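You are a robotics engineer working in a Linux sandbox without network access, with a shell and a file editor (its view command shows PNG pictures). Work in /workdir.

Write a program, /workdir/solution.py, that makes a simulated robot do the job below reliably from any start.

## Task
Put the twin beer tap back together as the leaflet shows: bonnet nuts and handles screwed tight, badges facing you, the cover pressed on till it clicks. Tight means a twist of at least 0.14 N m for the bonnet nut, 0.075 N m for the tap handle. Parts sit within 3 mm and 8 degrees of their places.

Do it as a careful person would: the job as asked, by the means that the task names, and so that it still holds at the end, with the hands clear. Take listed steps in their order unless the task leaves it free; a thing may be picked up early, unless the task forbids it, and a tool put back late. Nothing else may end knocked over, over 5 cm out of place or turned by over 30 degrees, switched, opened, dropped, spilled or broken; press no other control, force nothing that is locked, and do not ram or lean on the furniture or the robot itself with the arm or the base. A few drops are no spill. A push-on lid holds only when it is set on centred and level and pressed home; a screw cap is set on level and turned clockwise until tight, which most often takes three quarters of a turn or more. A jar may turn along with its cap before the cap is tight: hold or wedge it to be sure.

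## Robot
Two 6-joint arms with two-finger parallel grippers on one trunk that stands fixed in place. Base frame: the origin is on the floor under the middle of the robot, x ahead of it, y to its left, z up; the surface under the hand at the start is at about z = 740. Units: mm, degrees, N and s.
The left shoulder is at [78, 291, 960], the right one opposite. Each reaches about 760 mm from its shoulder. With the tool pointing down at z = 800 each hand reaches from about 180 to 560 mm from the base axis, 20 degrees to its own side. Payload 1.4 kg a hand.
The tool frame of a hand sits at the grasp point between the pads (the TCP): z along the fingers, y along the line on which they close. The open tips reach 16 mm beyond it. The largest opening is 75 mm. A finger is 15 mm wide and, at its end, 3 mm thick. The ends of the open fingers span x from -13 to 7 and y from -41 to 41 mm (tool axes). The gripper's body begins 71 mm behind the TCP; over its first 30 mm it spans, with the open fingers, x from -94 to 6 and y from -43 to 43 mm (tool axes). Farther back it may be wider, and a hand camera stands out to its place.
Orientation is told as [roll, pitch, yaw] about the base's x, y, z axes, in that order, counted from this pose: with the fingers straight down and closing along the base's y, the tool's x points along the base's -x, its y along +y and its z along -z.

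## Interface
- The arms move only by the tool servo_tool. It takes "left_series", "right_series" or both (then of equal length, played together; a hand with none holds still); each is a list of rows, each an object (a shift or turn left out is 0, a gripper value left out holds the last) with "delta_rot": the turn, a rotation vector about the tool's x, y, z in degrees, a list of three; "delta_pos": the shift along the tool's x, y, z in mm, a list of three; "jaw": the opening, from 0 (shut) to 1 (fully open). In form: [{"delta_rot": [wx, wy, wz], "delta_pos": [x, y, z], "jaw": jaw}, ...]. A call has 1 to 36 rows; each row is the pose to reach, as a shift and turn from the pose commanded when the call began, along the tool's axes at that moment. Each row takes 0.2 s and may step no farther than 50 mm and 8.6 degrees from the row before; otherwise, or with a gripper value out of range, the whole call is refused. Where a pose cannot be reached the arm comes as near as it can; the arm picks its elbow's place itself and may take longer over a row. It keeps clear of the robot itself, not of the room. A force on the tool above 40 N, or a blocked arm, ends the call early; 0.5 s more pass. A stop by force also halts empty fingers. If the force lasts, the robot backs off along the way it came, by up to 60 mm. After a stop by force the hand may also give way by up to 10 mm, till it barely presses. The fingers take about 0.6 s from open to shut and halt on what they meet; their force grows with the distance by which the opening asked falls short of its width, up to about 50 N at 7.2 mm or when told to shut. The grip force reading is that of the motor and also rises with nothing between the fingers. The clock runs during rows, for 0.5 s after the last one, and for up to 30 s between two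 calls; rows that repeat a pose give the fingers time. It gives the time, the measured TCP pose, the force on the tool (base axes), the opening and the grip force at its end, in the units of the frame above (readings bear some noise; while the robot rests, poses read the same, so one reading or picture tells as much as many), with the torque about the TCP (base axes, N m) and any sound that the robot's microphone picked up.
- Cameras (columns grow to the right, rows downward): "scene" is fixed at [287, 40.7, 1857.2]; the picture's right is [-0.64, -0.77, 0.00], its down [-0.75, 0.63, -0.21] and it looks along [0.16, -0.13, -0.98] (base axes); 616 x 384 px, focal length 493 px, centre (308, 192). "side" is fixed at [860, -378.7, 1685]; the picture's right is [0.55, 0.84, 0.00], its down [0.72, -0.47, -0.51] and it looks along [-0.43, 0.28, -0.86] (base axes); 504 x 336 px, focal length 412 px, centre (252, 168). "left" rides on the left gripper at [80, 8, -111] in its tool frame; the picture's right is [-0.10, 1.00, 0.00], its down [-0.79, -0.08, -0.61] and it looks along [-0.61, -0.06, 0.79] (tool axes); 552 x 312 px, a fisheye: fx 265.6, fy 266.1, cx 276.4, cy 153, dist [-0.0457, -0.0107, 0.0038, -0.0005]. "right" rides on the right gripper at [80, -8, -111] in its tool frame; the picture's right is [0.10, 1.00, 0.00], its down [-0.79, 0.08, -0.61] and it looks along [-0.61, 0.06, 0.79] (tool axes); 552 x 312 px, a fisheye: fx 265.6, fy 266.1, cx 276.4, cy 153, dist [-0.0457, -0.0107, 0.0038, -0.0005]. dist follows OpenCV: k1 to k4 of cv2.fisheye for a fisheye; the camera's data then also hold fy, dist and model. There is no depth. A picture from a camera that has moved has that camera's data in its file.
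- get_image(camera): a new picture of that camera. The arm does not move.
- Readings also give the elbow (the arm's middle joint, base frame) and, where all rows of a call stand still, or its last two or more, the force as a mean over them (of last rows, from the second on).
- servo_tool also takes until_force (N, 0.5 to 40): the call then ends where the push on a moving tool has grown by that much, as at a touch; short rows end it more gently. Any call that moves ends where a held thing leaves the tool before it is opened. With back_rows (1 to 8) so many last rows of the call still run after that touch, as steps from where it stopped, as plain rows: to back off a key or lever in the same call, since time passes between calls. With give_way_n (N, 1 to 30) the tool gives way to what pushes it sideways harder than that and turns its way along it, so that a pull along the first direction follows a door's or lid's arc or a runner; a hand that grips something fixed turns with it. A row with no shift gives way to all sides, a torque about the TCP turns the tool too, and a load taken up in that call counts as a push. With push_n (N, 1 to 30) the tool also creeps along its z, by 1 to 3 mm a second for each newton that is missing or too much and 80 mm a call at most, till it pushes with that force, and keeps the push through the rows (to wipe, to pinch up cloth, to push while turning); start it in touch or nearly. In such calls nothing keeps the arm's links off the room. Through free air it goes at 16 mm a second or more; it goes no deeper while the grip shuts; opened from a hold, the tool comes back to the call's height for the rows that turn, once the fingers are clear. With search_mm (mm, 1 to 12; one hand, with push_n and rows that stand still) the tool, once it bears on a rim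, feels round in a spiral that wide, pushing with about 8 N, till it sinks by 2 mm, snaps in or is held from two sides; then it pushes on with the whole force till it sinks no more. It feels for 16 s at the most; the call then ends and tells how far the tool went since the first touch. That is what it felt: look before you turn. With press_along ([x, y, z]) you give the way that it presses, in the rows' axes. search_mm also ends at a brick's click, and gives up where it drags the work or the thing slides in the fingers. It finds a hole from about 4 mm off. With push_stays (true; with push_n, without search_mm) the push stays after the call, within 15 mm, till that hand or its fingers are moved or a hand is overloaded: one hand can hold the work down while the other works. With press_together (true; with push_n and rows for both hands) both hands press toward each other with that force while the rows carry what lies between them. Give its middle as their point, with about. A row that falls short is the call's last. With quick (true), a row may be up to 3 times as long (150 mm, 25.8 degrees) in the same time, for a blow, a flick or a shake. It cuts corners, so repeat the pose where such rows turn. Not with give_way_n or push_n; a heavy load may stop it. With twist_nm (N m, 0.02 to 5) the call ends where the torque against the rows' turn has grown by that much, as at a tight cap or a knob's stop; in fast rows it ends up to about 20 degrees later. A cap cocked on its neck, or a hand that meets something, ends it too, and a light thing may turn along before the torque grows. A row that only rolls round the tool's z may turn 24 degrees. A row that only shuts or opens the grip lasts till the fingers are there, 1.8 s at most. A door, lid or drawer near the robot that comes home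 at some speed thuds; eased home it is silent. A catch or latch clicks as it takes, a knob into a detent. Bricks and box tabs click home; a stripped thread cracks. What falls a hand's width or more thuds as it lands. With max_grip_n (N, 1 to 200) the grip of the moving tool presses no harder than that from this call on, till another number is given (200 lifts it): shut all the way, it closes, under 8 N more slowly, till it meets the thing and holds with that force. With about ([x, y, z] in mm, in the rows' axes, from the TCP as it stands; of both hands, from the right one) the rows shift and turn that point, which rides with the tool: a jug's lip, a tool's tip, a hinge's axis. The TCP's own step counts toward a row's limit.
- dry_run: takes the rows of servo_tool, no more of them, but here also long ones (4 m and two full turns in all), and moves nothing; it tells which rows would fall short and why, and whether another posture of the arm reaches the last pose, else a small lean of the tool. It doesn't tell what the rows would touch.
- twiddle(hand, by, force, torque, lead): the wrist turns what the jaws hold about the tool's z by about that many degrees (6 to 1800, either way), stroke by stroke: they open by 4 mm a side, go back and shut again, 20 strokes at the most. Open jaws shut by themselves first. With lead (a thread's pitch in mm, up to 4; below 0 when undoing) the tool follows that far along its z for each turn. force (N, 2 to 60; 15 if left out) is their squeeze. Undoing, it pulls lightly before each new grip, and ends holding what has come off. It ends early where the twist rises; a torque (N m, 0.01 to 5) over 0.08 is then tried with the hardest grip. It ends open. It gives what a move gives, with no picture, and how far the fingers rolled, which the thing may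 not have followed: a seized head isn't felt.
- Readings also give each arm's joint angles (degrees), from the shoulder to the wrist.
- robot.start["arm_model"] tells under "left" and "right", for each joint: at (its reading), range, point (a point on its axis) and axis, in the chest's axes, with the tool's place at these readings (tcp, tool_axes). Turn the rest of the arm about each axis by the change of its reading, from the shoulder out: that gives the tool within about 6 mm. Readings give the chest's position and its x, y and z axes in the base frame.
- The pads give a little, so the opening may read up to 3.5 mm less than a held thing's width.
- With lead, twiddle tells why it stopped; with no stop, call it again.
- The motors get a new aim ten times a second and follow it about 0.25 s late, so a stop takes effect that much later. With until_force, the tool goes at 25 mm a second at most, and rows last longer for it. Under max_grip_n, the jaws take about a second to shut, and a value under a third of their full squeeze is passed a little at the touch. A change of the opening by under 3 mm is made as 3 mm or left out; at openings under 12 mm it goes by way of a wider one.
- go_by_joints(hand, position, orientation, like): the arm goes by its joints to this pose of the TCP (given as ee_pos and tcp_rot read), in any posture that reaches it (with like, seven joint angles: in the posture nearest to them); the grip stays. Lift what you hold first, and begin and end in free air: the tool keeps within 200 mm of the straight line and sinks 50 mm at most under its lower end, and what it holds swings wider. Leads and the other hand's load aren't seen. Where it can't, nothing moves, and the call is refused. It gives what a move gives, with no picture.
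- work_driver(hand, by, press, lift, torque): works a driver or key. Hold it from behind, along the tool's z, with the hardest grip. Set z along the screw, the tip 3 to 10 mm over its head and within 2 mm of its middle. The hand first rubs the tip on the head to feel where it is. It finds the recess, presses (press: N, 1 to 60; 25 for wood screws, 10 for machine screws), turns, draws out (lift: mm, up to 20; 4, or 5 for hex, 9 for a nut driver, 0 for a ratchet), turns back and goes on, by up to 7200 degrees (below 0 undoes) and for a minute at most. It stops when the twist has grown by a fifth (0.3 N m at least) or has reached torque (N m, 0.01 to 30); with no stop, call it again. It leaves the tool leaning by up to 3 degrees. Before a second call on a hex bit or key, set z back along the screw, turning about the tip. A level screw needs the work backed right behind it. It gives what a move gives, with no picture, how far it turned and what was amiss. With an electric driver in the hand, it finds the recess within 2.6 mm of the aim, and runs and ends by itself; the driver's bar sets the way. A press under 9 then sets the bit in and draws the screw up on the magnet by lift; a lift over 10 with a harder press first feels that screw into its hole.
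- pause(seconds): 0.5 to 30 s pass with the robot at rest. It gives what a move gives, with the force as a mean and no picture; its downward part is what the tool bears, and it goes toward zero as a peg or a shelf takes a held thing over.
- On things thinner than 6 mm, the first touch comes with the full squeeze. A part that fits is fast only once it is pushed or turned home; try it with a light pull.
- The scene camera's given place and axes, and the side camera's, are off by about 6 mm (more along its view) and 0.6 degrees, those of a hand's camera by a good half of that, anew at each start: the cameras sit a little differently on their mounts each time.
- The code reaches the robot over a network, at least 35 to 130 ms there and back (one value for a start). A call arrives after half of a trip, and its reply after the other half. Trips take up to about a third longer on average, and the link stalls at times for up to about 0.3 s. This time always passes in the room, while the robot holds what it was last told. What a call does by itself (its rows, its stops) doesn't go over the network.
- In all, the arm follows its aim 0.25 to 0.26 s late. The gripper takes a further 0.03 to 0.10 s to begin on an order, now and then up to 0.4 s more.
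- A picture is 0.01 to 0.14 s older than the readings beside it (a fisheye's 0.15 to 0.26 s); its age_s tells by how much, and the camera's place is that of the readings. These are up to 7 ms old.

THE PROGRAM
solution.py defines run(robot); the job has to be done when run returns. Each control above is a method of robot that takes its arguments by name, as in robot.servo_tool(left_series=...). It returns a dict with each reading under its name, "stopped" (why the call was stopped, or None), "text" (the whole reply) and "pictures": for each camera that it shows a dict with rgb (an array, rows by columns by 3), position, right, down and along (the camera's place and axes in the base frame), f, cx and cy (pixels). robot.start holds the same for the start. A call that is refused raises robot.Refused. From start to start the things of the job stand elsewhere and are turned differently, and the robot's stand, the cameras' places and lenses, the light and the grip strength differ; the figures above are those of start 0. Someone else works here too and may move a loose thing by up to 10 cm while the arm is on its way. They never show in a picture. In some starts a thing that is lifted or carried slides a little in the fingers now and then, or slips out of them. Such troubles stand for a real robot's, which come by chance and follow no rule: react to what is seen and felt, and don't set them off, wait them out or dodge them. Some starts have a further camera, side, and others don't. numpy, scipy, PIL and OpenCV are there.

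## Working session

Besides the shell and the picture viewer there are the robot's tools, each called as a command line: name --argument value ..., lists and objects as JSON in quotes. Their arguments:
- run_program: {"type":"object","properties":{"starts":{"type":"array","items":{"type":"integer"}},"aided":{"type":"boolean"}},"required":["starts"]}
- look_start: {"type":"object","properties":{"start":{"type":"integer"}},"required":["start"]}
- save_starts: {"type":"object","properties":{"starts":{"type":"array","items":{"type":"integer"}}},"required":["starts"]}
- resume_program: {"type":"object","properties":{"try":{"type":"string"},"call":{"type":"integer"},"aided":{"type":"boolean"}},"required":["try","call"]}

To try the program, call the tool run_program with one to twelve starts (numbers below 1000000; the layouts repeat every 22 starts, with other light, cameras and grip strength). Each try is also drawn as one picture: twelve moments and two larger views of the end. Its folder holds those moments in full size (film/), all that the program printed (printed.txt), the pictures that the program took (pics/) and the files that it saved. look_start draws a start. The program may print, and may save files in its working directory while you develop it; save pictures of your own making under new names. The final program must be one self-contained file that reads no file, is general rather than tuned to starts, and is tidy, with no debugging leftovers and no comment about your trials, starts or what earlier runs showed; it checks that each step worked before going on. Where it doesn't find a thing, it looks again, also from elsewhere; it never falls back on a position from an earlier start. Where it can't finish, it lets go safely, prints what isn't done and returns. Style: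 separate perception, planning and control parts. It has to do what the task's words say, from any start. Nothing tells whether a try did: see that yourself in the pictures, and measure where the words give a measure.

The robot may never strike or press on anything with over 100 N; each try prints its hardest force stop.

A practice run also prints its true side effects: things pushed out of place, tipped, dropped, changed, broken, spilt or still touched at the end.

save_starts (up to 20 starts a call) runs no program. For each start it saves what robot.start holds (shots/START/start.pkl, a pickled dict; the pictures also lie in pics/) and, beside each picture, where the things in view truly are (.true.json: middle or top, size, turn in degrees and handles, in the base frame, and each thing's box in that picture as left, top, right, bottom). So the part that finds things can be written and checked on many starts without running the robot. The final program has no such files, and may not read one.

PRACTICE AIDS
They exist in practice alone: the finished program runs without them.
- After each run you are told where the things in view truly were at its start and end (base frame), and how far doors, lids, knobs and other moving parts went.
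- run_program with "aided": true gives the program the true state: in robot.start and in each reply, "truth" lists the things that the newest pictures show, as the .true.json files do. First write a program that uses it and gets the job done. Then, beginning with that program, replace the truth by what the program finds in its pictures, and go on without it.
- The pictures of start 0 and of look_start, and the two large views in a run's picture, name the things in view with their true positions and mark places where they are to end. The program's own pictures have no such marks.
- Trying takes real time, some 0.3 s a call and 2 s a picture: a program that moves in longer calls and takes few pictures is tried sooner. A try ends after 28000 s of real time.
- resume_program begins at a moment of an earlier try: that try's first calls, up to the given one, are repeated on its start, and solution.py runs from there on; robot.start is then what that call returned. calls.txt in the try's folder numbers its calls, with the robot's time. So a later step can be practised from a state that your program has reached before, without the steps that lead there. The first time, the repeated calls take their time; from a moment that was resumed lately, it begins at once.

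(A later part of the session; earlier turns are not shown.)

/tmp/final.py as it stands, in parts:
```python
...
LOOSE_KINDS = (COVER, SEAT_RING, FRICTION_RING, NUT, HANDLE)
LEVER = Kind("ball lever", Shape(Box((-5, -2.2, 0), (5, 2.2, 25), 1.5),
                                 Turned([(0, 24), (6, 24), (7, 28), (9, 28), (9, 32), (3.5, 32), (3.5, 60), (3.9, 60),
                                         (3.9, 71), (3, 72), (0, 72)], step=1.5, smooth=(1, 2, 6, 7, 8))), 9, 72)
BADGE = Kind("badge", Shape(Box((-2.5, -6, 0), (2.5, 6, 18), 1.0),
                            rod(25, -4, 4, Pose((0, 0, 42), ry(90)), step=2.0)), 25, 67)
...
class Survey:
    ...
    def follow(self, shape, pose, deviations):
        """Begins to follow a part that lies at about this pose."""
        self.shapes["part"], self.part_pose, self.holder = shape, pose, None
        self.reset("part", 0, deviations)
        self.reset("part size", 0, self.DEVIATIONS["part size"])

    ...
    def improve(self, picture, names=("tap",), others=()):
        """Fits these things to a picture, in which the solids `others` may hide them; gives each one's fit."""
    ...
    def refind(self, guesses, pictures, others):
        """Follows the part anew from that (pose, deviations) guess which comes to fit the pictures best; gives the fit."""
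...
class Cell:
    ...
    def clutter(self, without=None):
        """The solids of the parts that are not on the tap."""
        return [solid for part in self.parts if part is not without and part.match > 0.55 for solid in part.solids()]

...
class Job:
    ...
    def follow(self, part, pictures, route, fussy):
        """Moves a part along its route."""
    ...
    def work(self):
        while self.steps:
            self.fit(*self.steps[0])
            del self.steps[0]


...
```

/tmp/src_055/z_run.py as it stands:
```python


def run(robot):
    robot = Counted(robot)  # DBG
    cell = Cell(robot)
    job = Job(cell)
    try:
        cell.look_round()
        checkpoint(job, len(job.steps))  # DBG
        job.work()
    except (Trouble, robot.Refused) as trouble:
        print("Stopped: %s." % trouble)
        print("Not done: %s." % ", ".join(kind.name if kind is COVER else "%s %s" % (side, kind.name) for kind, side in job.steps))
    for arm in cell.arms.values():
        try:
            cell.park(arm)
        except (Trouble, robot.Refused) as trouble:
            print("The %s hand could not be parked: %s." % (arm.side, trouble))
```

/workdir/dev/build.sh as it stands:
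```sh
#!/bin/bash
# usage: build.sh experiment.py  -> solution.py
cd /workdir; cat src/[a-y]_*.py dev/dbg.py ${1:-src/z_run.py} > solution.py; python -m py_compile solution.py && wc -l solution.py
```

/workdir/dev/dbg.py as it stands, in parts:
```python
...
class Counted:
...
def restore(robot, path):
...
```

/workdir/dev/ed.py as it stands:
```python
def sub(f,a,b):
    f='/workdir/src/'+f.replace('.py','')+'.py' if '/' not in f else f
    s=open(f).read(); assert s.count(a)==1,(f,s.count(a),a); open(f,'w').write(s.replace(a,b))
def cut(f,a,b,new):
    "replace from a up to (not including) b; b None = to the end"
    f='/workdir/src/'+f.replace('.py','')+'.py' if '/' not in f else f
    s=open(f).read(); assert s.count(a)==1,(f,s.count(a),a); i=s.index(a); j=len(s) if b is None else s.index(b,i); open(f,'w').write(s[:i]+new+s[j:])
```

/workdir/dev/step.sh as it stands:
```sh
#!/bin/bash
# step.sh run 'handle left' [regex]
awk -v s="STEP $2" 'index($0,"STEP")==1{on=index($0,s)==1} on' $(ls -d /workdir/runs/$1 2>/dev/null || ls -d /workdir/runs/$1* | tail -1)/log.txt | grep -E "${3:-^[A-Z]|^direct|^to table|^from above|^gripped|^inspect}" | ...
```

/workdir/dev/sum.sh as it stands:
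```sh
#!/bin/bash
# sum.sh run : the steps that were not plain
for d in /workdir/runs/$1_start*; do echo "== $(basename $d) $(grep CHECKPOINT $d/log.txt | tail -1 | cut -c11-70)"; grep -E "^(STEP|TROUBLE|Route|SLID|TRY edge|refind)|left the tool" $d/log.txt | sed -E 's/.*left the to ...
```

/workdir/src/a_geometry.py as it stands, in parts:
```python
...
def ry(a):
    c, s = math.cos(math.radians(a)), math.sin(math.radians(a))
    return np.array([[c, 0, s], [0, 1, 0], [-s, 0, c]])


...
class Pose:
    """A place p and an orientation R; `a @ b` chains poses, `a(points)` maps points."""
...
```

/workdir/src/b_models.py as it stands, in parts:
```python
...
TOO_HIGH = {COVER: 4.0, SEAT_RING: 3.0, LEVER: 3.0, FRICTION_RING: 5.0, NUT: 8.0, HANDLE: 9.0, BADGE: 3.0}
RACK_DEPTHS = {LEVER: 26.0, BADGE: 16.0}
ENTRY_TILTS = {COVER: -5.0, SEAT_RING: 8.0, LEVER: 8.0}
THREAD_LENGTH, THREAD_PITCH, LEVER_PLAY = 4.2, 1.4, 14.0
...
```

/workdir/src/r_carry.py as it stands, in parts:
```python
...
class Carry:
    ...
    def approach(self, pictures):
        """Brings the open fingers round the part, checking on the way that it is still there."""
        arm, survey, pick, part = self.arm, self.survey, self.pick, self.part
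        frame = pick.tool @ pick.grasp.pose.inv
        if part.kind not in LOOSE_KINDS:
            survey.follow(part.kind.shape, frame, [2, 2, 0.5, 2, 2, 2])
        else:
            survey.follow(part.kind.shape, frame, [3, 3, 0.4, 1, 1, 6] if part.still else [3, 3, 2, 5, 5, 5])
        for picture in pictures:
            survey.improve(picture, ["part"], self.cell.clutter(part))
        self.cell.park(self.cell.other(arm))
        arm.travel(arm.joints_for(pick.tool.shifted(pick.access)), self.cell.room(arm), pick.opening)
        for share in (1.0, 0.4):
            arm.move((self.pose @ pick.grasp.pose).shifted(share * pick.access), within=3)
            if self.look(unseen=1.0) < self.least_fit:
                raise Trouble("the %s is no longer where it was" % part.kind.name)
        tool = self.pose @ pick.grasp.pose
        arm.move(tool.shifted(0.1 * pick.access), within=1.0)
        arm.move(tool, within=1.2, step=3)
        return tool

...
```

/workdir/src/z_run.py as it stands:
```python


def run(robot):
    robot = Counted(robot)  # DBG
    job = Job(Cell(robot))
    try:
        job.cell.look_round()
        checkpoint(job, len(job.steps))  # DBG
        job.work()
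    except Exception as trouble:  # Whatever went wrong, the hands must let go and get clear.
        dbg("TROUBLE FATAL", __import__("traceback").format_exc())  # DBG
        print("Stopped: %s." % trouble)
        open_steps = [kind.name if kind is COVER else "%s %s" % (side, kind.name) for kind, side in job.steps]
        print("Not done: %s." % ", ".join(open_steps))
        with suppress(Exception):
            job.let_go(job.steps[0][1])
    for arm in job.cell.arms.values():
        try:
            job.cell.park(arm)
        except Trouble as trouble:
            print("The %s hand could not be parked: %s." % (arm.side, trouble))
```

```bash
cd /workdir && dev/sum.sh 077 900 | grep -A5 start70 | cut -c1-900; dev/step.sh 077_start70 'badge left' '.' 170 | head -50
```

```text
== 077_start70  0 call 783 real 1136 cpu 232 rss 386
friction ring left: fric drag 2.97 left 38 38 [-327 98 4] 0 | fric fit 3.86 left 30 30 [-309 80 4] 0 | e | 
handle left: hand drag 4.64 left 19 19 [-58 119 10] 88 | hand rest 3.01 left 3 0 [-43 156 14] 93 | !the fingers missed the handle | hand drag 4.01 left 21 21 [-50 133 10] 88 | hand fit 1.73 left 37 50 [-243 -272 12] 87 | e | 
handle right: hand rest 3.9 left 26 22 [-44 158 12] 87 | hand fit 0.8 left 17 70 [-360 -144 10] 87 | e | 
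badge left: badg fit 1.32 left 20 20 [-88 175 44] 0 | !the badge is no longer where it was | badg fit 1.99 left 40 40 [-88 175 44] 0 | !the badge is no longer where it was | badg fit 2 left 36 36 [-88 175 44] 0 | e | refind [0.76 0.74] | 
== 077_start71  0 call 810 real 1060 cpu 196 rss 453
STEP badge left
  send l 18 to [267.0,454.8,865.7] err [-0.4,-0.1,-1.0] [-0.3,-0.0,0.1] F [1.5,1.9,-0.2] T [-0.09,0.03,-0.01] w 34.3 0.0  
  send l 9 to [272.6,411.7,930.0] err [1.5,1.5,-1.1] [0.1,-0.2,-0.3] F [-2.5,-0.5,-2.4] T [-0.03,-0.06,-0.03] w 34.3 0.1  
improve left doubt 1.7 ['tap','left board','right board'] [[217.0,334.0],[35.0,108.0],[17.0,28.0]]
improve left doubt 1.6 ['tap','right board'] [[217.0,334.0],[17.0,28.0]]
improve left doubt 1.7 ['tap','left board','right board'] [[620.0,907.0],[41.0,114.0],[23.0,40.0]]
improve left doubt 1.8 ['tap','right board'] [[621.0,907.0],[23.0,40.0]]
  send l 11 to [236.1,293.0,1009.8] err [0.7,2.9,-0.9] [0.1,-0.1,0.5] F [0.0,0.4,-1.4] T [-0.01,-0.02,0.03] w 34.3 0.1  
improve scene doubt 0.1 ['tap','left board','right board'] [[171.0,300.0],[9.0,14.0],[57.0,82.0]]
left board [243.76,525.06,9.87] 0.85
  send l 12 to [254.0,449.3,867.1] err [-0.2,0.9,0.5] [-0.1,0.2,-0.1] F [-1.3,0.7,2.2] T [0.01,0.03,-0.04] w 34.3 0.2  
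  send l 10 to [274.2,422.5,866.3] err [0.9,0.7,-0.4] [-0.0,-0.2,-0.0] F [-3.3,-0.9,-1.0] T [0.0,-0.03,-0.04] w 34.3 0.1  
improve left doubt 3.1 ['tap','left board','right board'] [[177.0,276.0],[60.0,103.0],[17.0,29.0]]
improve left doubt 1.3 ['tap','left board','right board'] [[585.0,925.0],[71.0,125.0],[7.0,11.0]]
Route badg fit 1.32 ('left',20,20) [-88.0,175.0,44.0] 0
improve left doubt 3.2 ['part'] [[72.0,103.0]]
improve left doubt 1.7 ['part'] [[53.0,97.0]]
  send l 10 to [293.1,482.4,840.2] err [-0.5,1.7,-0.7] [0.4,0.2,0.3] F [-1.7,-3.1,-0.3] T [0.06,0.0,0.01] w 64.5 0.0  
  send l 2 to [294.0,481.6,841.6] err [-0.1,2.7,-1.0] [0.5,-0.1,-0.2] F [-1.1,-1.9,-1.5] T [0.07,0.0,-0.04] w 64.5 0.0  
improve left doubt 1.8 ['tap','left board','right board','part'] [[237.0,356.0],[73.0,119.0],[10.0,14.0],[49.0,108.0]]
T 129 - fit 0.46 off [-88.8,105.6,-76.7] tilt 1 F [-1,-2,-2]
TROUBLE badge left the badge is no longer where it was
  send l 4 to [294.4,479.8,864.5] err [-0.4,0.9,-2.6] [0.1,0.3,0.0] F [0.1,0.4,-1.5] T [0.05,0.05,-0.03] w 64.5 0.2  
  send l 7 to [255.9,453.6,865.5] err [-0.5,0.7,-1.3] [-0.4,0.1,-0.1] F [1.7,3.0,-0.5] T [-0.05,0.01,-0.01] w 64.5 0.0  
  send l 10 to [277.0,428.5,866.1] err [1.3,1.7,-0.5] [-0.3,-0.2,0.0] F [-2.9,-0.3,-0.7] T [-0.01,-0.03,-0.04] w 64.5 0.2  
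improve left doubt 1.7 ['tap','left board','right board'] [[157.0,246.0],[61.0,104.0],[16.0,24.0]]
improve left doubt 1.3 ['tap','left board','right board'] [[522.0,816.0],[60.0,109.0],[2.0,5.0]]
Route badg fit 1.99 ('left',40,40) [-88.0,175.0,44.0] 0
improve left doubt 3.3 ['part'] [[72.0,112.0]]
improve left doubt 1.7 ['part'] [[56.0,104.0]]
  send l 13 to [289.5,498.2,832.6] err [-1.0,1.8,0.7] [-0.0,0.3,0.1] F [1.3,2.0,0.5] T [0.02,0.05,-0.01] w 64.5 0.1  
  send l 2 to [289.8,496.8,831.5] err [-1.6,2.1,-0.5] [-0.2,0.2,-0.4] F [2.2,1.9,0.1] T [0.01,0.07,-0.03] w 64.5 0.0  
improve left doubt 1.7 ['tap','left board','right board','part'] [[221.0,353.0],[65.0,122.0],[5.0,8.0],[44.0,109.0]]
T 130 - fit 0.41 off [-88.8,105.5,-76.6] tilt 1 F [2,2,0]
TROUBLE badge left the badge is no longer where it was
  send l 4 to [289.9,496.0,853.1] err [-1.2,1.8,-3.1] [0.0,0.2,-0.0] F [0.3,-0.5,-2.3] T [0.07,-0.03,-0.03] w 64.5 0.1  
  send l 9 to [256.3,453.7,866.1] err [-0.7,0.4,-0.8] [-0.5,0.1,-0.1] F [1.9,2.9,1.0] T [-0.04,-0.04,-0.05] w 64.5 0.1  
  send l 10 to [276.4,428.2,865.6] err [0.4,1.6,-1.0] [-0.1,-0.4,-0.1] F [0.1,-0.7,0.2] T [0.01,-0.04,-0.03] w 64.5 0.1  
improve left doubt 1.7 ['tap','left board','right board'] [[162.0,251.0],[62.0,104.0],[15.0,24.0]]
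improve left doubt 1.3 ['tap','left board','right board'] [[515.0,821.0],[57.0,108.0],[5.0,7.0]]
Route badg fit 2.0 ('left',36,36) [-88.0,175.0,44.0] 0
improve left doubt 3.3 ['part'] [[74.0,113.0]]
improve left doubt 1.7 ['part'] [[56.0,104.0]]
  send l 12 to [282.5,487.7,836.2] err [-1.2,0.8,-0.0] [0.1,0.1,0.1] F [-0.4,0.3,2.0] T [0.02,0.05,0.03] w 64.5 0.0  
  send l 2 to [284.2,486.2,836.1] err [-0.8,0.1,-1.0] [-0.1,0.0,-0.1] F [-0.6,-0.3,0.1] T [-0.04,0.02,0.0] w 64.5 0.0  
improve left doubt 1.7 ['tap','left board','right board','part'] [[347.0,567.0],[66.0,112.0],[12.0,21.0],[60.0,123.0]]
T 131 - fit 0.49 off [-89.1,105.5,-76.6] tilt 1 F [-1,0,0]
  send l 4 to [290.0,475.7,813.7] err [-0.8,1.8,-0.5] [0.0,0.1,-0.2] F [-1.9,-0.2,2.3] T [0.0,0.05,-0.01] w 64.5 0.0  
improve left doubt 1.0 ['tap','left board','right board','part'] [[292.0,497.0],[63.0,124.0],[11.0,19.0],[63.0,126.0]]
T 132 - fit 0.50 off [-89.1,105.4,-76.7] tilt 1 F [-2,0,2]
```

```bash
cd /workdir && rm -f v/a.png; cat dev/show.py | head -30; dev/py dev/show.py 077_start70 129,130,131,132 0 2 2>&1 | tail -3; ls v
```

```text
from lib import *
# show.py [run prefix|-] [first] [last] [cols]
a=sys.argv[1:]+['-','1','999','4'][len(sys.argv)-1:]
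f=(glob.glob('/workdir/runs/'+a[0]) or sorted(glob.glob('/workdir/runs/'+('' if a[0]=='-' else a[0])+'*')))[-1]
ims=[np.array(Image.open(n)) for n in sorted(glob.glob(f+'/s_*.png')) if (int(n[-7:-4]) in map(int,a[1].split(',')) if ',' in a[1] else int(a[1])<=int(n[-7:-4])<=int(a[2]))][-12:]
sheet(ims,min(int(a[3]),len(ims)),'/workdir/v/a.png')
python3.13: can't open file '/workdir/dev/dev/show.py': [Errno 2] No such file or directory
b.png
m0.png
m12.png
m18.png
m6.png
```

```bash
cd /workdir && dev/py show.py 077_start70 129,130,131,132 0 2 2>&1 | tail -3; ls v
```

```text
a.png
b.png
m0.png
m12.png
m18.png
m6.png
```

View /workdir/v/a.png

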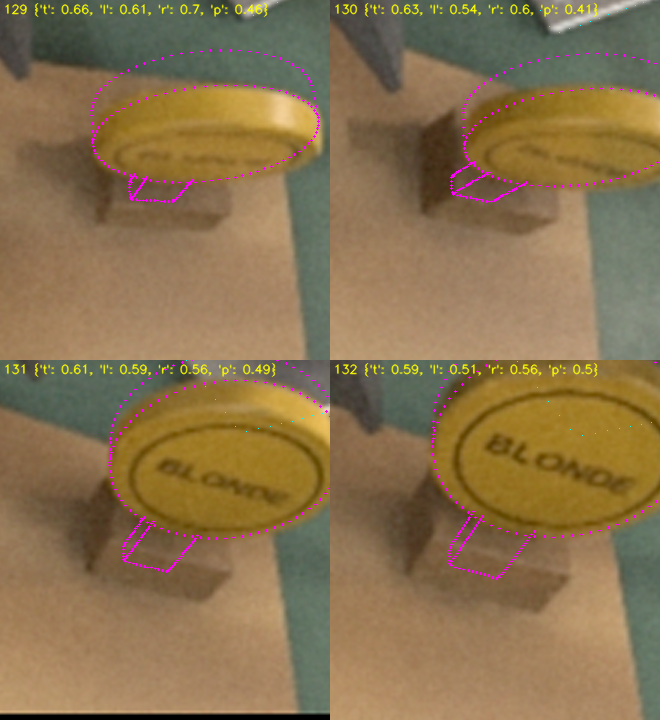

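```bash
cd /workdir && sed -n 1,410p src/d_survey.py
```

```text
# ----------------------------------------------------------------------------
# Perception: the fixed things, and how far the arms' readings are off
# ----------------------------------------------------------------------------

def grid(xs, ys, z):
    return [(x, y, z) for x in xs for y in ys]


TAP_LOOK = [("brass", 1.0, grid((-8, 0, 8), (-8, 0, 8), BOSS_TOP)),
            ("grey", 1.0, grid((-12, 12), (-95, -70, -40, 40, 70, 95), 78) + grid((-45,), (-100, -35, 0, 35, 100), 6)),
            ("grey", 1.0, grid((-35, -55, -76, -95, -115), (-TAP_Y, TAP_Y), 72)),
            ("grey", -1.0, grid((-100, -130), (-120, -20, 20, 120), 30) + grid((-30, 30), (-140, 140), 30))]
BOARD_LOOK = [("wood", 2.0, grid((-65, -30, 10, 65), (-105, -50, 0, 50, 105), BOARD_TOP)),
              ("wood", -1.0, grid((-87, 87), (-100, -35, 35, 100), 5) + grid((-60, 0, 60), (-127, 127), 5)),
              ("mat", 1.0, grid((-87, 87), (-100, -35, 35, 100), 5) + grid((-60, 0, 60), (-127, 127), 5))]
LEAFLET_LOOK = [("paper", 2.0, [(x, y, 1.73 * x) for x in (6, 40, 90, 140) for y in (-198, -100, 0, 100, 198)]),
                ("mat", 1.0, grid((-14,), (-190, -100, 0, 100, 190), 0)),
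                ("paper", -1.0, [(x, y, 1.73 * x) for x in (10, 50, 100) for y in (-226, 226)])]


def place_on_table(pictures, look, yaws, allowed=lambda places: True):
    """The (x, y, yaw) at which a pattern of colours best matches the pictures, and the match from -1 to 1."""
    layers = [[(2 * cv2.GaussianBlur(picture.colour(colour), (0, 0), 1.0) - 1) * picture.free
               for colour, _, _ in look] for picture in pictures]

    def match(tries):
        c, s = np.cos(np.radians(tries[:, 2:])), np.sin(np.radians(tries[:, 2:]))
        total = 0.0
        for k, (_, weight, points) in enumerate(look):
            x, y, z = np.array(points, float).T
            world = np.stack([tries[:, :1] + c * x - s * y, tries[:, 1:2] + s * x + c * y, 0 * c + z + TABLE], -1)
            pixels = [picture.pixels(world) for picture in pictures]
            votes = sum(look_up(layer[k], uv) for layer, uv in zip(layers, pixels))
            seen = sum(look_up(picture.free, uv) for picture, uv in zip(pictures, pixels))
            total = total + weight * (votes / np.maximum(seen, 1)).mean(1)
        return np.where(allowed(tries * [1, 1, 0]), total / sum(abs(weight) for _, weight, _ in look), -1)

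    places = np.array(grid(np.arange(150.0, 950, 16), np.arange(-800.0, 800, 16), 0))
    places = places[allowed(places) & (places[:, 0] > 0)]
    tries = np.concatenate([places + [0, 0, yaw] for yaw in yaws])
    scores = np.concatenate([match(part) for part in np.array_split(tries, len(yaws))])
    random = np.random.default_rng(0)
    for spread in (8, 4, 2):
        best = tries[np.argsort(-scores)[:20]]
        tries = np.concatenate([best, best.repeat(40, 0) + random.normal(0, spread, (800, 3)) * [1, 1, 0.6]])
        scores = match(tries)
    return tries[np.argmax(scores)], float(scores.max())


def find_mount(shots, given):
    """The pose of a hand's camera in the frame of its fingers, from (picture, opening) pairs."""
    outlines = [finger_outline(width) for _, width in shots]
    shifts = np.array([(x, y, z) for x in np.arange(-10.0, 11) for y in np.arange(-8.0, 9) for z in np.arange(-12.0, 13, 2)])
    scores = 0
    for (picture, _), (points, tangents) in zip(shots, outlines):
        outline = Outline(picture, points, tangents, given.inv, masked=False)
        strength = cv2.GaussianBlur(np.minimum(outline.profiles(60, 1.0)[1], 0.06), (5, 1), 1.2)
        across = np.einsum("ni,nij->jn", outline.normals, outline.jacobian[..., :3])
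        index = np.clip(-shifts @ given.R @ across + 60.5, 0, 120).astype(int)
        scores = scores + strength[np.arange(len(strength)), index].sum(1)
    x, *_ = fit_edges(
        lambda x: [nudged_pose(given, x).inv] * len(shots),
        lambda x, poses: [Outline(shot[0], *edges, pose, masked=False)
                          for shot, edges, pose in zip(shots, outlines, poses)],
        np.zeros(6), information_of([3.5] * 3, [0.25] * 3), (2.5, 2, 1.5, 1, 0.8),
        start=np.r_[shifts[np.argmax(scores)], 0, 0, 0])
    return nudged_pose(given, x)


def share_of(support):
    return sum(found for found, _ in support) / (sum(whole for _, whole in support) + 1e-6)


def shrunk(seen, size, middle):
    """The pose, in a camera's frame, at which a model looks like a thing that is `size` times as large."""
    return seen.shifted(seen(middle) * (1 / size - 1))


def slots(sizes):
    ends = np.cumsum(list(sizes.values()))
    return {name: np.arange(end - size, end) for (name, size), end in zip(sizes.items(), ends)}


class Survey:
    """One estimate, improved by every picture, of where things are and how the arms' readings err.

    An arm's errors are six lasting joint offsets, six that fade as the joint moves, a shift of the fingers,
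    a shift and tilt of its base, and the sag of its wrist.
    One part at a time is followed, lying or in a hand.
    """

    ARM = [1.2, 1.2, 1.2, 1.8, 1.8, 2.5, 0.2, 0.15, 0.15, 0.25, 0.25, 0.25, 2, 1, 2, 8, 5, 3, 0.5, 0.8, 0.5]
    CAMERA, THING = [6, 6, 9, 0.6, 0.6, 0.6], [25, 25, 4]
    DEVIATIONS = {"left": ARM, "right": ARM, "scene": CAMERA, "side": CAMERA,
                  "tap": THING, "left board": THING, "right board": THING, "part": [5] * 6, "part size": [0.015]}
    SLOTS = slots({name: len(deviations) for name, deviations in DEVIATIONS.items()})
    FADING, SAG, WRIST_STOP, SLIDE = 12.0, 0.7, 86.5, [3.5, 0.3, 3.5, 1, 8, 1]

    def __init__(self):
        self.covariance = np.diag(np.concatenate(list(self.DEVIATIONS.values())) ** 2)
        self.x = np.zeros(len(self.covariance))
        self.shapes = {"tap": TAP, "left board": BOARDS["left"], "right board": BOARDS["right"]}
        self.mounts, self.joints, self.known, self.furniture = {}, {}, [], {}
        self.leaflet, self.bare, self.part_pose, self.holder = None, None, Pose(), None

    def state(self, name, x=None):
        return (self.x if x is None else x)[self.SLOTS[name]]

    def pose(self, name, x=None):
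        state = self.state(name, x)
        if name == "part":
            return self.frame(self.holder, x) @ nudged_pose(self.part_pose, state)
        return on_table(*state)

    def frame(self, hand, x=None):
        return self.tool(hand, self.joints[hand], x) if hand else Pose()

    @property
    def held(self):
        """The pose of the followed part in the tool that holds it."""
        return nudged_pose(self.part_pose, self.state("part"))

    def _fade(self, side, shares, deviations):
        kept, play = np.ones(len(self.x)), self.SLOTS[side][6:12]
        kept[play] = shares
        self.x *= kept
        self.covariance *= np.outer(kept, kept)
        self.covariance[play, play] += np.square(deviations) * (1 - kept[play] ** 2)

    def moved(self, side, joints):
        """Lets the passing part of the joint offsets fade with the way that each joint has gone."""
        self._fade(side, np.exp(-np.abs(joints - self.joints.get(side, joints)) / self.FADING), self.ARM[6:12])
        self.joints[side] = joints

    def strained(self, side, scale):
        """Allows for the arm's having bent under a load, or having sprung back if the scale is 1."""
        self._fade(side, 0.0, scale * np.array(self.ARM[6:12]))

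    def _offsets(self, joints, error):
        offsets = error[:6] + error[6:12]
        offsets[3] += (self.SAG + error[20]) * math.sin(math.radians(joints[1:4].sum()))
        return offsets

    @staticmethod
    def _base(side, error):
        return Pose(error[15:18]).turned(rx(error[18]) @ ry(error[19]), shoulder(side))

    def tool(self, side, joints, x=None):
        """The true pose of a tool whose joints read like this."""
        error = self.state(side, x)
        return self._base(side, error) @ forward(joints + self._offsets(joints, error), side) @ Pose(error[12:15])

    def joints_for(self, side, pose):
        """What the joints read when the tool truly has this pose."""
        error = self.state(side)
        joints = inverse(self._base(side, error).inv @ pose @ Pose(-error[12:15]), side)
        return joints - self._offsets(joints - self._offsets(joints, error), error)

    def joint_room(self, side, joints):
        """Degrees left to the nearest limit of the readings, or to the true stop of the wrist's pitch."""
        return min(joint_room(joints), self.WRIST_STOP - abs((joints + self._offsets(joints, self.state(side)))[3]))

    def camera(self, picture, x=None):
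        if picture.name in SIDES:
            return self.tool(picture.name, picture.joints, x) @ self.mounts[picture.name]
        return nudged_pose(picture.given, self.state(picture.name, x))

    def place(self, picture):
        picture.camera = self.camera(picture)
        if picture.name in SIDES:
            picture.tool = picture.camera @ self.mounts[picture.name].inv

    def solids(self):
        found = [solid for name in self.known for solid in self.shapes[name].at(self.pose(name))]
        return found + [solid for solids in self.furniture.values() for solid in solids]

    def ground(self, points):
        """The height of the table, a board or the tap's plate under these points."""
        heights = np.full(points.shape[:-1], TABLE)
        for name in self.known:
            corners, local = self.shapes[name].hulls[0], self.pose(name).inv(points)
            over = ((local > corners[0]) & (local < corners[-1]))[..., :2].all(-1)
            heights[over] = TABLE + corners[-1, 2]
        return heights

    def find_walls(self, pictures):
        """Takes whatever lies beyond the mat's left and right edges for walls."""
        tap, reaches = self.pose("tap"), np.arange(300.0, 1100, 10)
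        for s in (1, -1):
            points = tap(np.array(grid(np.arange(-330.0, 200, 25), s * reaches, 0)).reshape(-1, len(reaches), 3))
            seen, green = (votes.sum(0) for votes in self._mat_votes(pictures, points))
            bare = (seen > 4) & (green < 0.3 * seen)
            edges = reaches[:-3][bare[:-3] & bare[1:-2] & bare[3:]]
            dbg("wall", s, edges[:1])  # DBG
            if len(edges):
                wall = Box((-900, s * (edges[0] - 20), 0), (900, s * (edges[0] + 500), 2000), None)
                self.furniture["wall %d" % s] = moved_solids(wall.solids, tap)

    def find_bare_mat(self, pictures):
        """Notes the points near the robot round which the pictures show the mat."""
        xs, ys = np.arange(180.0, 600, 15), np.arange(-600.0, 600, 15)
        points = np.array(grid(xs, ys, TABLE)).reshape(len(xs), len(ys), 3)
        seen, green = self._mat_votes(pictures, points)
        self.bare = points[cv2.blur(np.float32(green > 0.5 * seen), (7, 7)) > 0.75]

    @staticmethod
    def _mat_votes(pictures, points):
        """In how many pictures each point is in view, and in how many it has the mat's colour."""
        seen = green = 0
        for picture in pictures:
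            uv = picture.pixels(points)
            seen, green = seen + look_up(picture.free, uv), green + look_up(picture.free * picture.colour("mat"), uv)
        return seen, green

    def find_tap(self, pictures):
        """Looks for the tap and the leaflet by their colours; tells whether the tap was found."""
        tap, match = place_on_table(pictures, TAP_LOOK, np.arange(-90, 91, 10))
        dbg("tap", tap, match)  # DBG
        if match > 0.4:
            self.reset("tap", tap, [15, 15, 3])
        return match > 0.4

    def find_leaflet(self, pictures):
        """Looks for the leaflet behind the tap; if it does not show, room is left for one."""
        tap, yaw = self.pose("tap"), self.state("tap")[2]
        place, match = place_on_table(pictures, LEAFLET_LOOK, yaw + np.arange(-30, 31, 10),
                                      lambda places: np.abs(tap.inv(places)[:, :2] - [200, 0]).max(1) < 180)
        edges = LEAFLET_FACE.edges(np.array([-500.0, 0, 500]))
        fitted, *_ = fit_edges(
            lambda x: [picture.camera.inv @ on_table(*x) for picture in pictures],
            lambda _, poses: [Outline(picture, *edges, seen) for picture, seen in zip(pictures, poses)],
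            place, information_of([10, 10, 3]), (4, 3, 2, 1.5, 1))
        dbg("leaflet", place, match, fitted)  # DBG
        self.leaflet = (on_table(*fitted) if match > 0.3 else tap @ Pose(120 * EX))(LEAFLET)
        self.furniture["leaflet"] = [hull_planes(self.leaflet)]

    def find_board(self, side, pictures):
        tap, yaw = self.pose("tap"), self.state("tap")[2]
        board, match = place_on_table(pictures, BOARD_LOOK, yaw + np.arange(-50, 51, 10),
                                      lambda places: tap.inv(places)[:, 1] * sign_of(side) > 100)
        dbg(side, "board", board, match)  # DBG
        if match > 0.4:
            self.reset(side + " board", board, [6, 6, 2.5])

    def find_others(self, pictures):
        """Looks for the boards, the leaflet and the walls."""
        self.known = ["tap"]
        for side in SIDES:
            self.find_board(side, pictures)
        self.find_leaflet([picture for picture in pictures if picture.name not in SIDES])
        self.find_walls(pictures)
        self.find_bare_mat(pictures)

    def reset(self, name, state, deviations):
        slot = self.SLOTS[name]
        self.x[slot], self.covariance[slot], self.covariance[:, slot] = state, 0, 0
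        self.loosen(name, deviations)
        if name not in self.known + ["part", "part size"]:
            self.known.append(name)

    def loosen(self, name, deviations):
        """Allows for a thing having moved by about this much."""
        self.covariance[self.SLOTS[name], self.SLOTS[name]] += np.square(deviations)

    def loosen_grip(self, deviations):
        """Allows for the held part having shifted, and turned about the pads, by about this much."""
        change = np.eye(6)
        change[:3, 3:] = np.cross(np.eye(3), np.radians(self.held.p - PADS)).T
        self.covariance[np.ix_(self.SLOTS["part"], self.SLOTS["part"])] += change @ np.diag(np.square(deviations)) @ change.T

    def follow(self, shape, pose, deviations):
        """Begins to follow a part that lies at about this pose."""
        self.shapes["part"], self.part_pose, self.holder = shape, pose, None
        self.reset("part", 0, deviations)
        self.reset("part size", 0, self.DEVIATIONS["part size"])

    def mount(self, kind, side):
        """Makes a part one with the tap."""
        self.shapes["tap"] = Shape(*self.shapes["tap"].pieces, Fixed(kind.shape, seat_of(kind, side)))

    def _slopes(self, measure):
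        base = measure(self.x)
        return base, np.array([measure(self.x + 1e-3 * axis) - base for axis in np.eye(len(self.x))]).T * 1e3

    def hand_over(self, hand):
        """From now on the followed part rides with this hand, or stays where it is if that is None."""
        def relative(x):
            return self.frame(hand, x).inv @ self.pose("part", x)

        pose, change = relative(self.x), np.eye(len(self.x))
        change[self.SLOTS["part"]] = self._slopes(lambda x: twist_between(pose, relative(x)))[1]
        self.covariance = change @ self.covariance @ change.T
        self.part_pose, self.holder, self.x[self.SLOTS["part"]] = pose, hand, 0

    def observe(self, measure, deviations):
        """Takes in that measure(state) is zero, within these deviations."""
        miss, slopes = self._slopes(lambda x: np.atleast_1d(measure(x)))
        spread = slopes @ self.covariance @ slopes.T + np.diag(np.atleast_1d(deviations) ** 2.0)
        gain = np.linalg.solve(spread, slopes @ self.covariance).T
        self.x, self.covariance = self.x - gain @ miss, self.covariance - gain @ spread @ gain.T

    def _problem(self, pictures, names, others=()):
        """The states that bear on these things in these pictures, and the functions that fit_edges needs."""
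        owners = {picture.name for picture in pictures} | set(names) | ({self.holder, "part size"} if "part" in names else set())
        active = np.concatenate([slot for name, slot in self.SLOTS.items() if name in owners])
        fixed = self.solids() + list(others)
        part = self.shapes["part"].at(self.pose("part")) if "part" in names or self.holder else []
        hand = moved_solids(hand_solids(pictures[0].width), self.frame(self.holder)) if self.holder else []
        blockers = {name: Solids(fixed + (hand if name == "part" else part)) for name in names}

        def poses_of(values):
            x = self.x.copy()
            x[active] = values
            things = [self.pose(name, x) for name in names]
            sizes = [1 + self.state("part size", x)[0] * (name == "part") for name in names]
            return [shrunk(self.camera(picture, x).inv @ thing, size, self.shapes[name].middle)
                    for picture in pictures for name, thing, size in zip(names, things, sizes)]

        def outlines_of(_, poses):
            found = []
            for (picture, name), seen in zip(itertools.product(pictures, names), poses):
                points, tangents = self.shapes[name].edges(seen, np.zeros(3))
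                keep = ~blockers[name].hide(self.pose(name)(points), self.pose(name)(seen.inv.p), 1.0)
                found.append(Outline(picture, points[keep], tangents[keep], seen, masked=not (name == "part" and hand)))
            return found

        return active, (poses_of, outlines_of, self.x[active]), self.covariance[np.ix_(active, active)]

    def _update(self, active, values, information):
        before = self.covariance[np.ix_(active, active)]
        gain = np.linalg.solve(before, self.covariance[active]).T
        self.x = self.x + gain @ (values - self.x[active])
        self.covariance = self.covariance - gain @ (before - np.linalg.inv(information)) @ gain.T
        self.covariance = (self.covariance + self.covariance.T) / 2

    def align(self, pictures):
        """Brings the estimate near the truth by matching the tap in several pictures at once; gives the fit."""
        active, problem, covariance = self._problem(pictures, ["tap"])
        prior = np.linalg.inv(covariance)
        values, information, support = fit_edges(*problem, prior, (3.0, 2.0, 1.5, 1.2), search_edges(*problem, covariance))
        dbg("align", [p.name for p in pictures], np.round(support).tolist(), share_of(support))  # DBG
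        if share_of(support) > 0.5:
            self._update(active, values, 0.98 * prior + 0.02 * information)
        return share_of(support)

    def _fit(self, picture, names, others=()):
        """The states that bear on the picture, their best values and information, and each thing's support."""
        active, problem, covariance = self._problem([picture], names, others)
        doubt = edge_doubt(*problem, covariance)
        if doubt is None:
            return None, {}
        start = search_edges(*problem, covariance) if doubt > 3 else None
        values, information, support = fit_edges(*problem, np.linalg.inv(covariance), (3, 2, 1.4, 1, 0.8), start)
        dbg("improve", picture.name, "doubt %.1f" % doubt, list(names), np.round(support).tolist())  # DBG
        return (active, values, information), dict(zip(names, support))

    def improve(self, picture, names=("tap",), others=()):
        """Fits these things to a picture, in which the solids `others` may hide them; gives each one's fit."""
        if picture.name in SIDES:
            self.moved(picture.name, picture.joints)
        estimate, support = self._fit(picture, names, others)
        fits = {name: found / whole for name, (found, whole) in support.items() if whole > 5}
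        good = [name for name in names if fits.get(name, 1) >= 0.4]
        if len(good) < len(names):
            return {**fits, **(self.improve(picture, good, others) if good else {})}
        if estimate:
            self._update(*estimate)
            self.place(picture)
        return fits

    def refind(self, guesses, pictures, others):
        """Follows the part anew from that (pose, deviations) guess which comes to fit the pictures best; gives the fit."""
        before, outcomes = (self.x, self.covariance), []
        for rank, (pose, deviations) in enumerate(guesses):
            self.x, self.covariance = (values.copy() for values in before)
            self.follow(self.shapes["part"], pose, deviations)
            fits = [self.improve(picture, ["part"], others).get("part") for picture in pictures]
            fit = np.mean([fit for fit in fits if fit is not None] or [0.0])
            outcomes.append((fit - 0.03 * rank, self.x, self.covariance, self.part_pose))
        dbg("refind", [round(float(o[0]), 2) for o in outcomes])  # DBG
        fit, self.x, self.covariance, self.part_pose = max(outcomes, key=first)
        return fit

    def check_hold(self, picture, fresh):
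        """Fits the held part to a picture, and gives the fit.

        Every picture shows it alike, so one counts only if the grip is fresh or the part has clearly slid.
        How large the part looks depends a little on what lies behind it, and so tells nothing of a slide.
        """
        kept = self.covariance.copy()
        self.loosen("part size", [0.025])
        firm, support = self._fit(picture, ["part"])
        found, whole = support.get("part", (0.0, 1.0))
        fit, sized = found / (whole + 1e-6), self.covariance
        for scale, margin in ((1, 0.05 if fresh else 0.08), (3, 0.14))[:1 + (fit < 0.45)]:
            self.covariance = sized.copy()
            self.loosen_grip(np.multiply(self.SLIDE, scale))
            loose, support = self._fit(picture, ["part"])
            found_loose, whole_loose = support.get("part", (0.0, 1.0))
            dbg("slide?", scale, found, whole, found_loose, whole_loose, loose and loose[1][-7:-1] - self.state("part"))  # DBG
            if found_loose > max(1.1 * found + 3, max(0.47, fit + margin) * whole_loose):
                dbg("SLID")  # DBG
                self._update(*loose)
                return found_loose / whole_loose
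        self.covariance = sized if fresh else kept
        if fresh and fit > 0.4:
            self._update(*firm)
        return fit
```

```bash
cd /workdir && cat > /tmp/e3.py <<'EOF'
from ed import *
sub('r_carry', """        if part.kind not in LOOSE_KINDS:
            survey.follow(part.kind.shape, frame, [2, 2, 0.5, 2, 2, 2])
        else:
            survey.follow(part.kind.shape, frame, [3, 3, 0.4, 1, 1, 6] if part.still else [3, 3, 2, 5, 5, 5])
        for picture in pictures:
            survey.improve(picture, ["part"], self.cell.clutter(part))
""", """        if part.kind in LOOSE_KINDS:
            guesses = [(frame, [3, 3, 0.4, 1, 1, 6] if part.still else [3, 3, 2, 5, 5, 5])]
        else:
            guesses = [(frame @ Pose(R=ry(lean)), [2, 2, 0.5, 2, 2, 2]) for lean in RACK_LEANS[part.kind]]
        survey.follow(part.kind.shape, *guesses[0])
        survey.refind(guesses, pictures, self.cell.clutter(part))
""")
sub('b_models', "RACK_DEPTHS = {LEVER: 26.0, BADGE: 16.0}\n", "RACK_DEPTHS, RACK_LEANS = {LEVER: 26.0, BADGE: 16.0}, {LEVER: (0,), BADGE: (0, 6, -6)}\n")
EOF
dev/py /tmp/e3.py; grep -n "CHECKPOINT" runs/077_start70/log.txt | tail -4; ls dev/x_*; cat > dev/x_res.py <<'EOF'


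def run(robot):
    robot = Counted(robot)
    J = restore(robot, '077_start70/cp_2.pkl')
    J.work()
EOF
grep -n "def restore" -A22 dev/dbg.py; dev/build.sh dev/x_res.py
```

```text
1082:CHECKPOINT 3 call 589 real 880 cpu 178 rss 386
1272:CHECKPOINT 2 call 696 real 1026 cpu 203 rss 386
1381:CHECKPOINT 1 call 750 real 1101 cpu 223 rss 386
1451:CHECKPOINT 0 call 783 real 1136 cpu 232 rss 386
dev/x_noside.py
53:def restore(robot, path):
54-    d = pickle.load(open('/workdir/runs/' + path, 'rb')); C = Cell(Counted(robot, d['n'])); S = C.survey; K = all_kinds(); J = Job(C)
55-    C.parts = [Part(K[n], Pose(p, R), m) for n, p, R, m in d['parts'] if K[n] in LOOSE_KINDS] + [part for (k, s), part in C.racked.items() if (k.name, s) in d['steps']]; C.usable = [C.arms[s] for s in d['usable']]; C.fixed_cameras = d['fixed']
56-    J.steps = [(K[n], s) for n, s in d['steps']]
57-    for step in STEPS:
58-        if step not in J.steps: S.mount(*step)
59-    unpack_survey(d['survey'], S); C.stock_boards()
60-    for s, (p, R, lag) in d['arms'].items(): C.arms[s].aim, C.arms[s].lag = Pose(p, R), lag
61-    return J
62-TRUE_NAMES = {'cover': 'manifold cover', 'handle': 'tap handle'}
63-def true_of(C, kind, near):
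64-    T = [t for t in getattr(C.robot, 'truth', []) if TRUE_NAMES.get(kind.name, kind.name) in t['name']]
65-    return min(T, key=lambda t: norm(np.array(t['centre']) - near), default={'centre': None})
66-def rep(K, cell=None, seat=None):
67-    if isinstance(K, Part): K = __import__('types').SimpleNamespace(cell=cell, kind=K.kind, seat=seat, arm=cell.usable[0])
68-    C = K.cell; S = C.survey; P = S.pose('part'); mid = P((0, 0, K.kind.height / 2)); t = true_of(C, K.kind, mid); off = S.pose('tap').R.T @ (P.p - K.seat.p)
69-    dbg('T', SNAP[0], K.kind.name[:6], 'H' if S.holder else '-', 'fit %.2f' % LAST[0].get('part', 0), 'off', off.round(1), 'tilt', round(angle(P.axis, UP)), 'F', K.arm.force.round(0).astype(int),
70-        *(('true', round(t['foot_top_z'][0] - K.seat.p[2], 1), 't%d' % t['tilt'], 'e-t', (mid - t['centre']).round(0).astype(int)) if t['centre'] else ()),
71-        *[('lev', t['tilt']) for t in [true_of(C, LEVER, K.seat.p)] if t.get('tilt', 0) > 2 and K.kind is not LEVER])
3027 solution.py
```

resume_program --try "077_start70" --call 696

```text
start 70: the program ran to its end; ended at 1496 s after 71 calls; force stops 0; side effects: none; picture: runs/078_start70/film.png
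truly, at the start (base frame, mm): seat ring middle [249.0, 481.0, 756.0], turned -26.0 degrees; ball lever middle [297.0, 541.0, 788.0], turned -77.0 degrees; friction ring middle [189.0, 243.0, 744.0], turned -117.0 degrees; beer badge middle [313.0, 468.0, 783.0], turned -77.0 degrees; seat ring middle [561.0, 73.0, 746.0], turned 150.0 degrees; ball lever middle [691.0, 216.0, 788.0], turned -52.0 degrees; friction ring middle [366.0, 258.0, 744.0], turned -81.0 degrees; water badge middle [645.0, 275.0, 783.0], turned -52.0 degrees; bonnet nut middle [222.0, 611.0, 767.0], turned -99.0 degrees; tap handle middle [363.0, 447.0, 751.0], turned -25.0 degrees; bonnet nut middle [581.0, 274.0, 767.0], turned -59.0 degrees; tap handle middle [511.0, 41.0, 751.0], turned -101.0 degrees; manifold cover middle [392.0, 182.0, 747.0], turned -54.0 degrees; parts board middle [257.0, 532.0, 759.0], turned -77.0 degrees
truly, at the end (base frame, mm): ball lever middle [387.0, 400.0, 855.0], turned -47.0 degrees; beer badge middle [440.0, 454.0, 861.0], turned -44.0 degrees; water badge middle [540.0, 355.0, 861.0], turned -45.0 degrees; bonnet nut middle [387.0, 401.0, 849.0], turned -134.0 degrees; tap handle middle [485.0, 301.0, 922.0], turned -47.0 degrees; bonnet nut middle [486.0, 302.0, 849.0], turned -85.0 degrees; tap handle middle [387.0, 400.0, 922.0], turned -160.0 degrees; manifold cover middle [489.0, 404.0, 843.0], turned -19.0 degrees; leaflet middle [701.0, 475.0, 873.0], turned -43.0 degrees; parts board middle [659.0, 191.0, 759.0], turned -52.0 degrees; parts board middle [250.0, 532.0, 759.0], turned -79.0 degrees
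```

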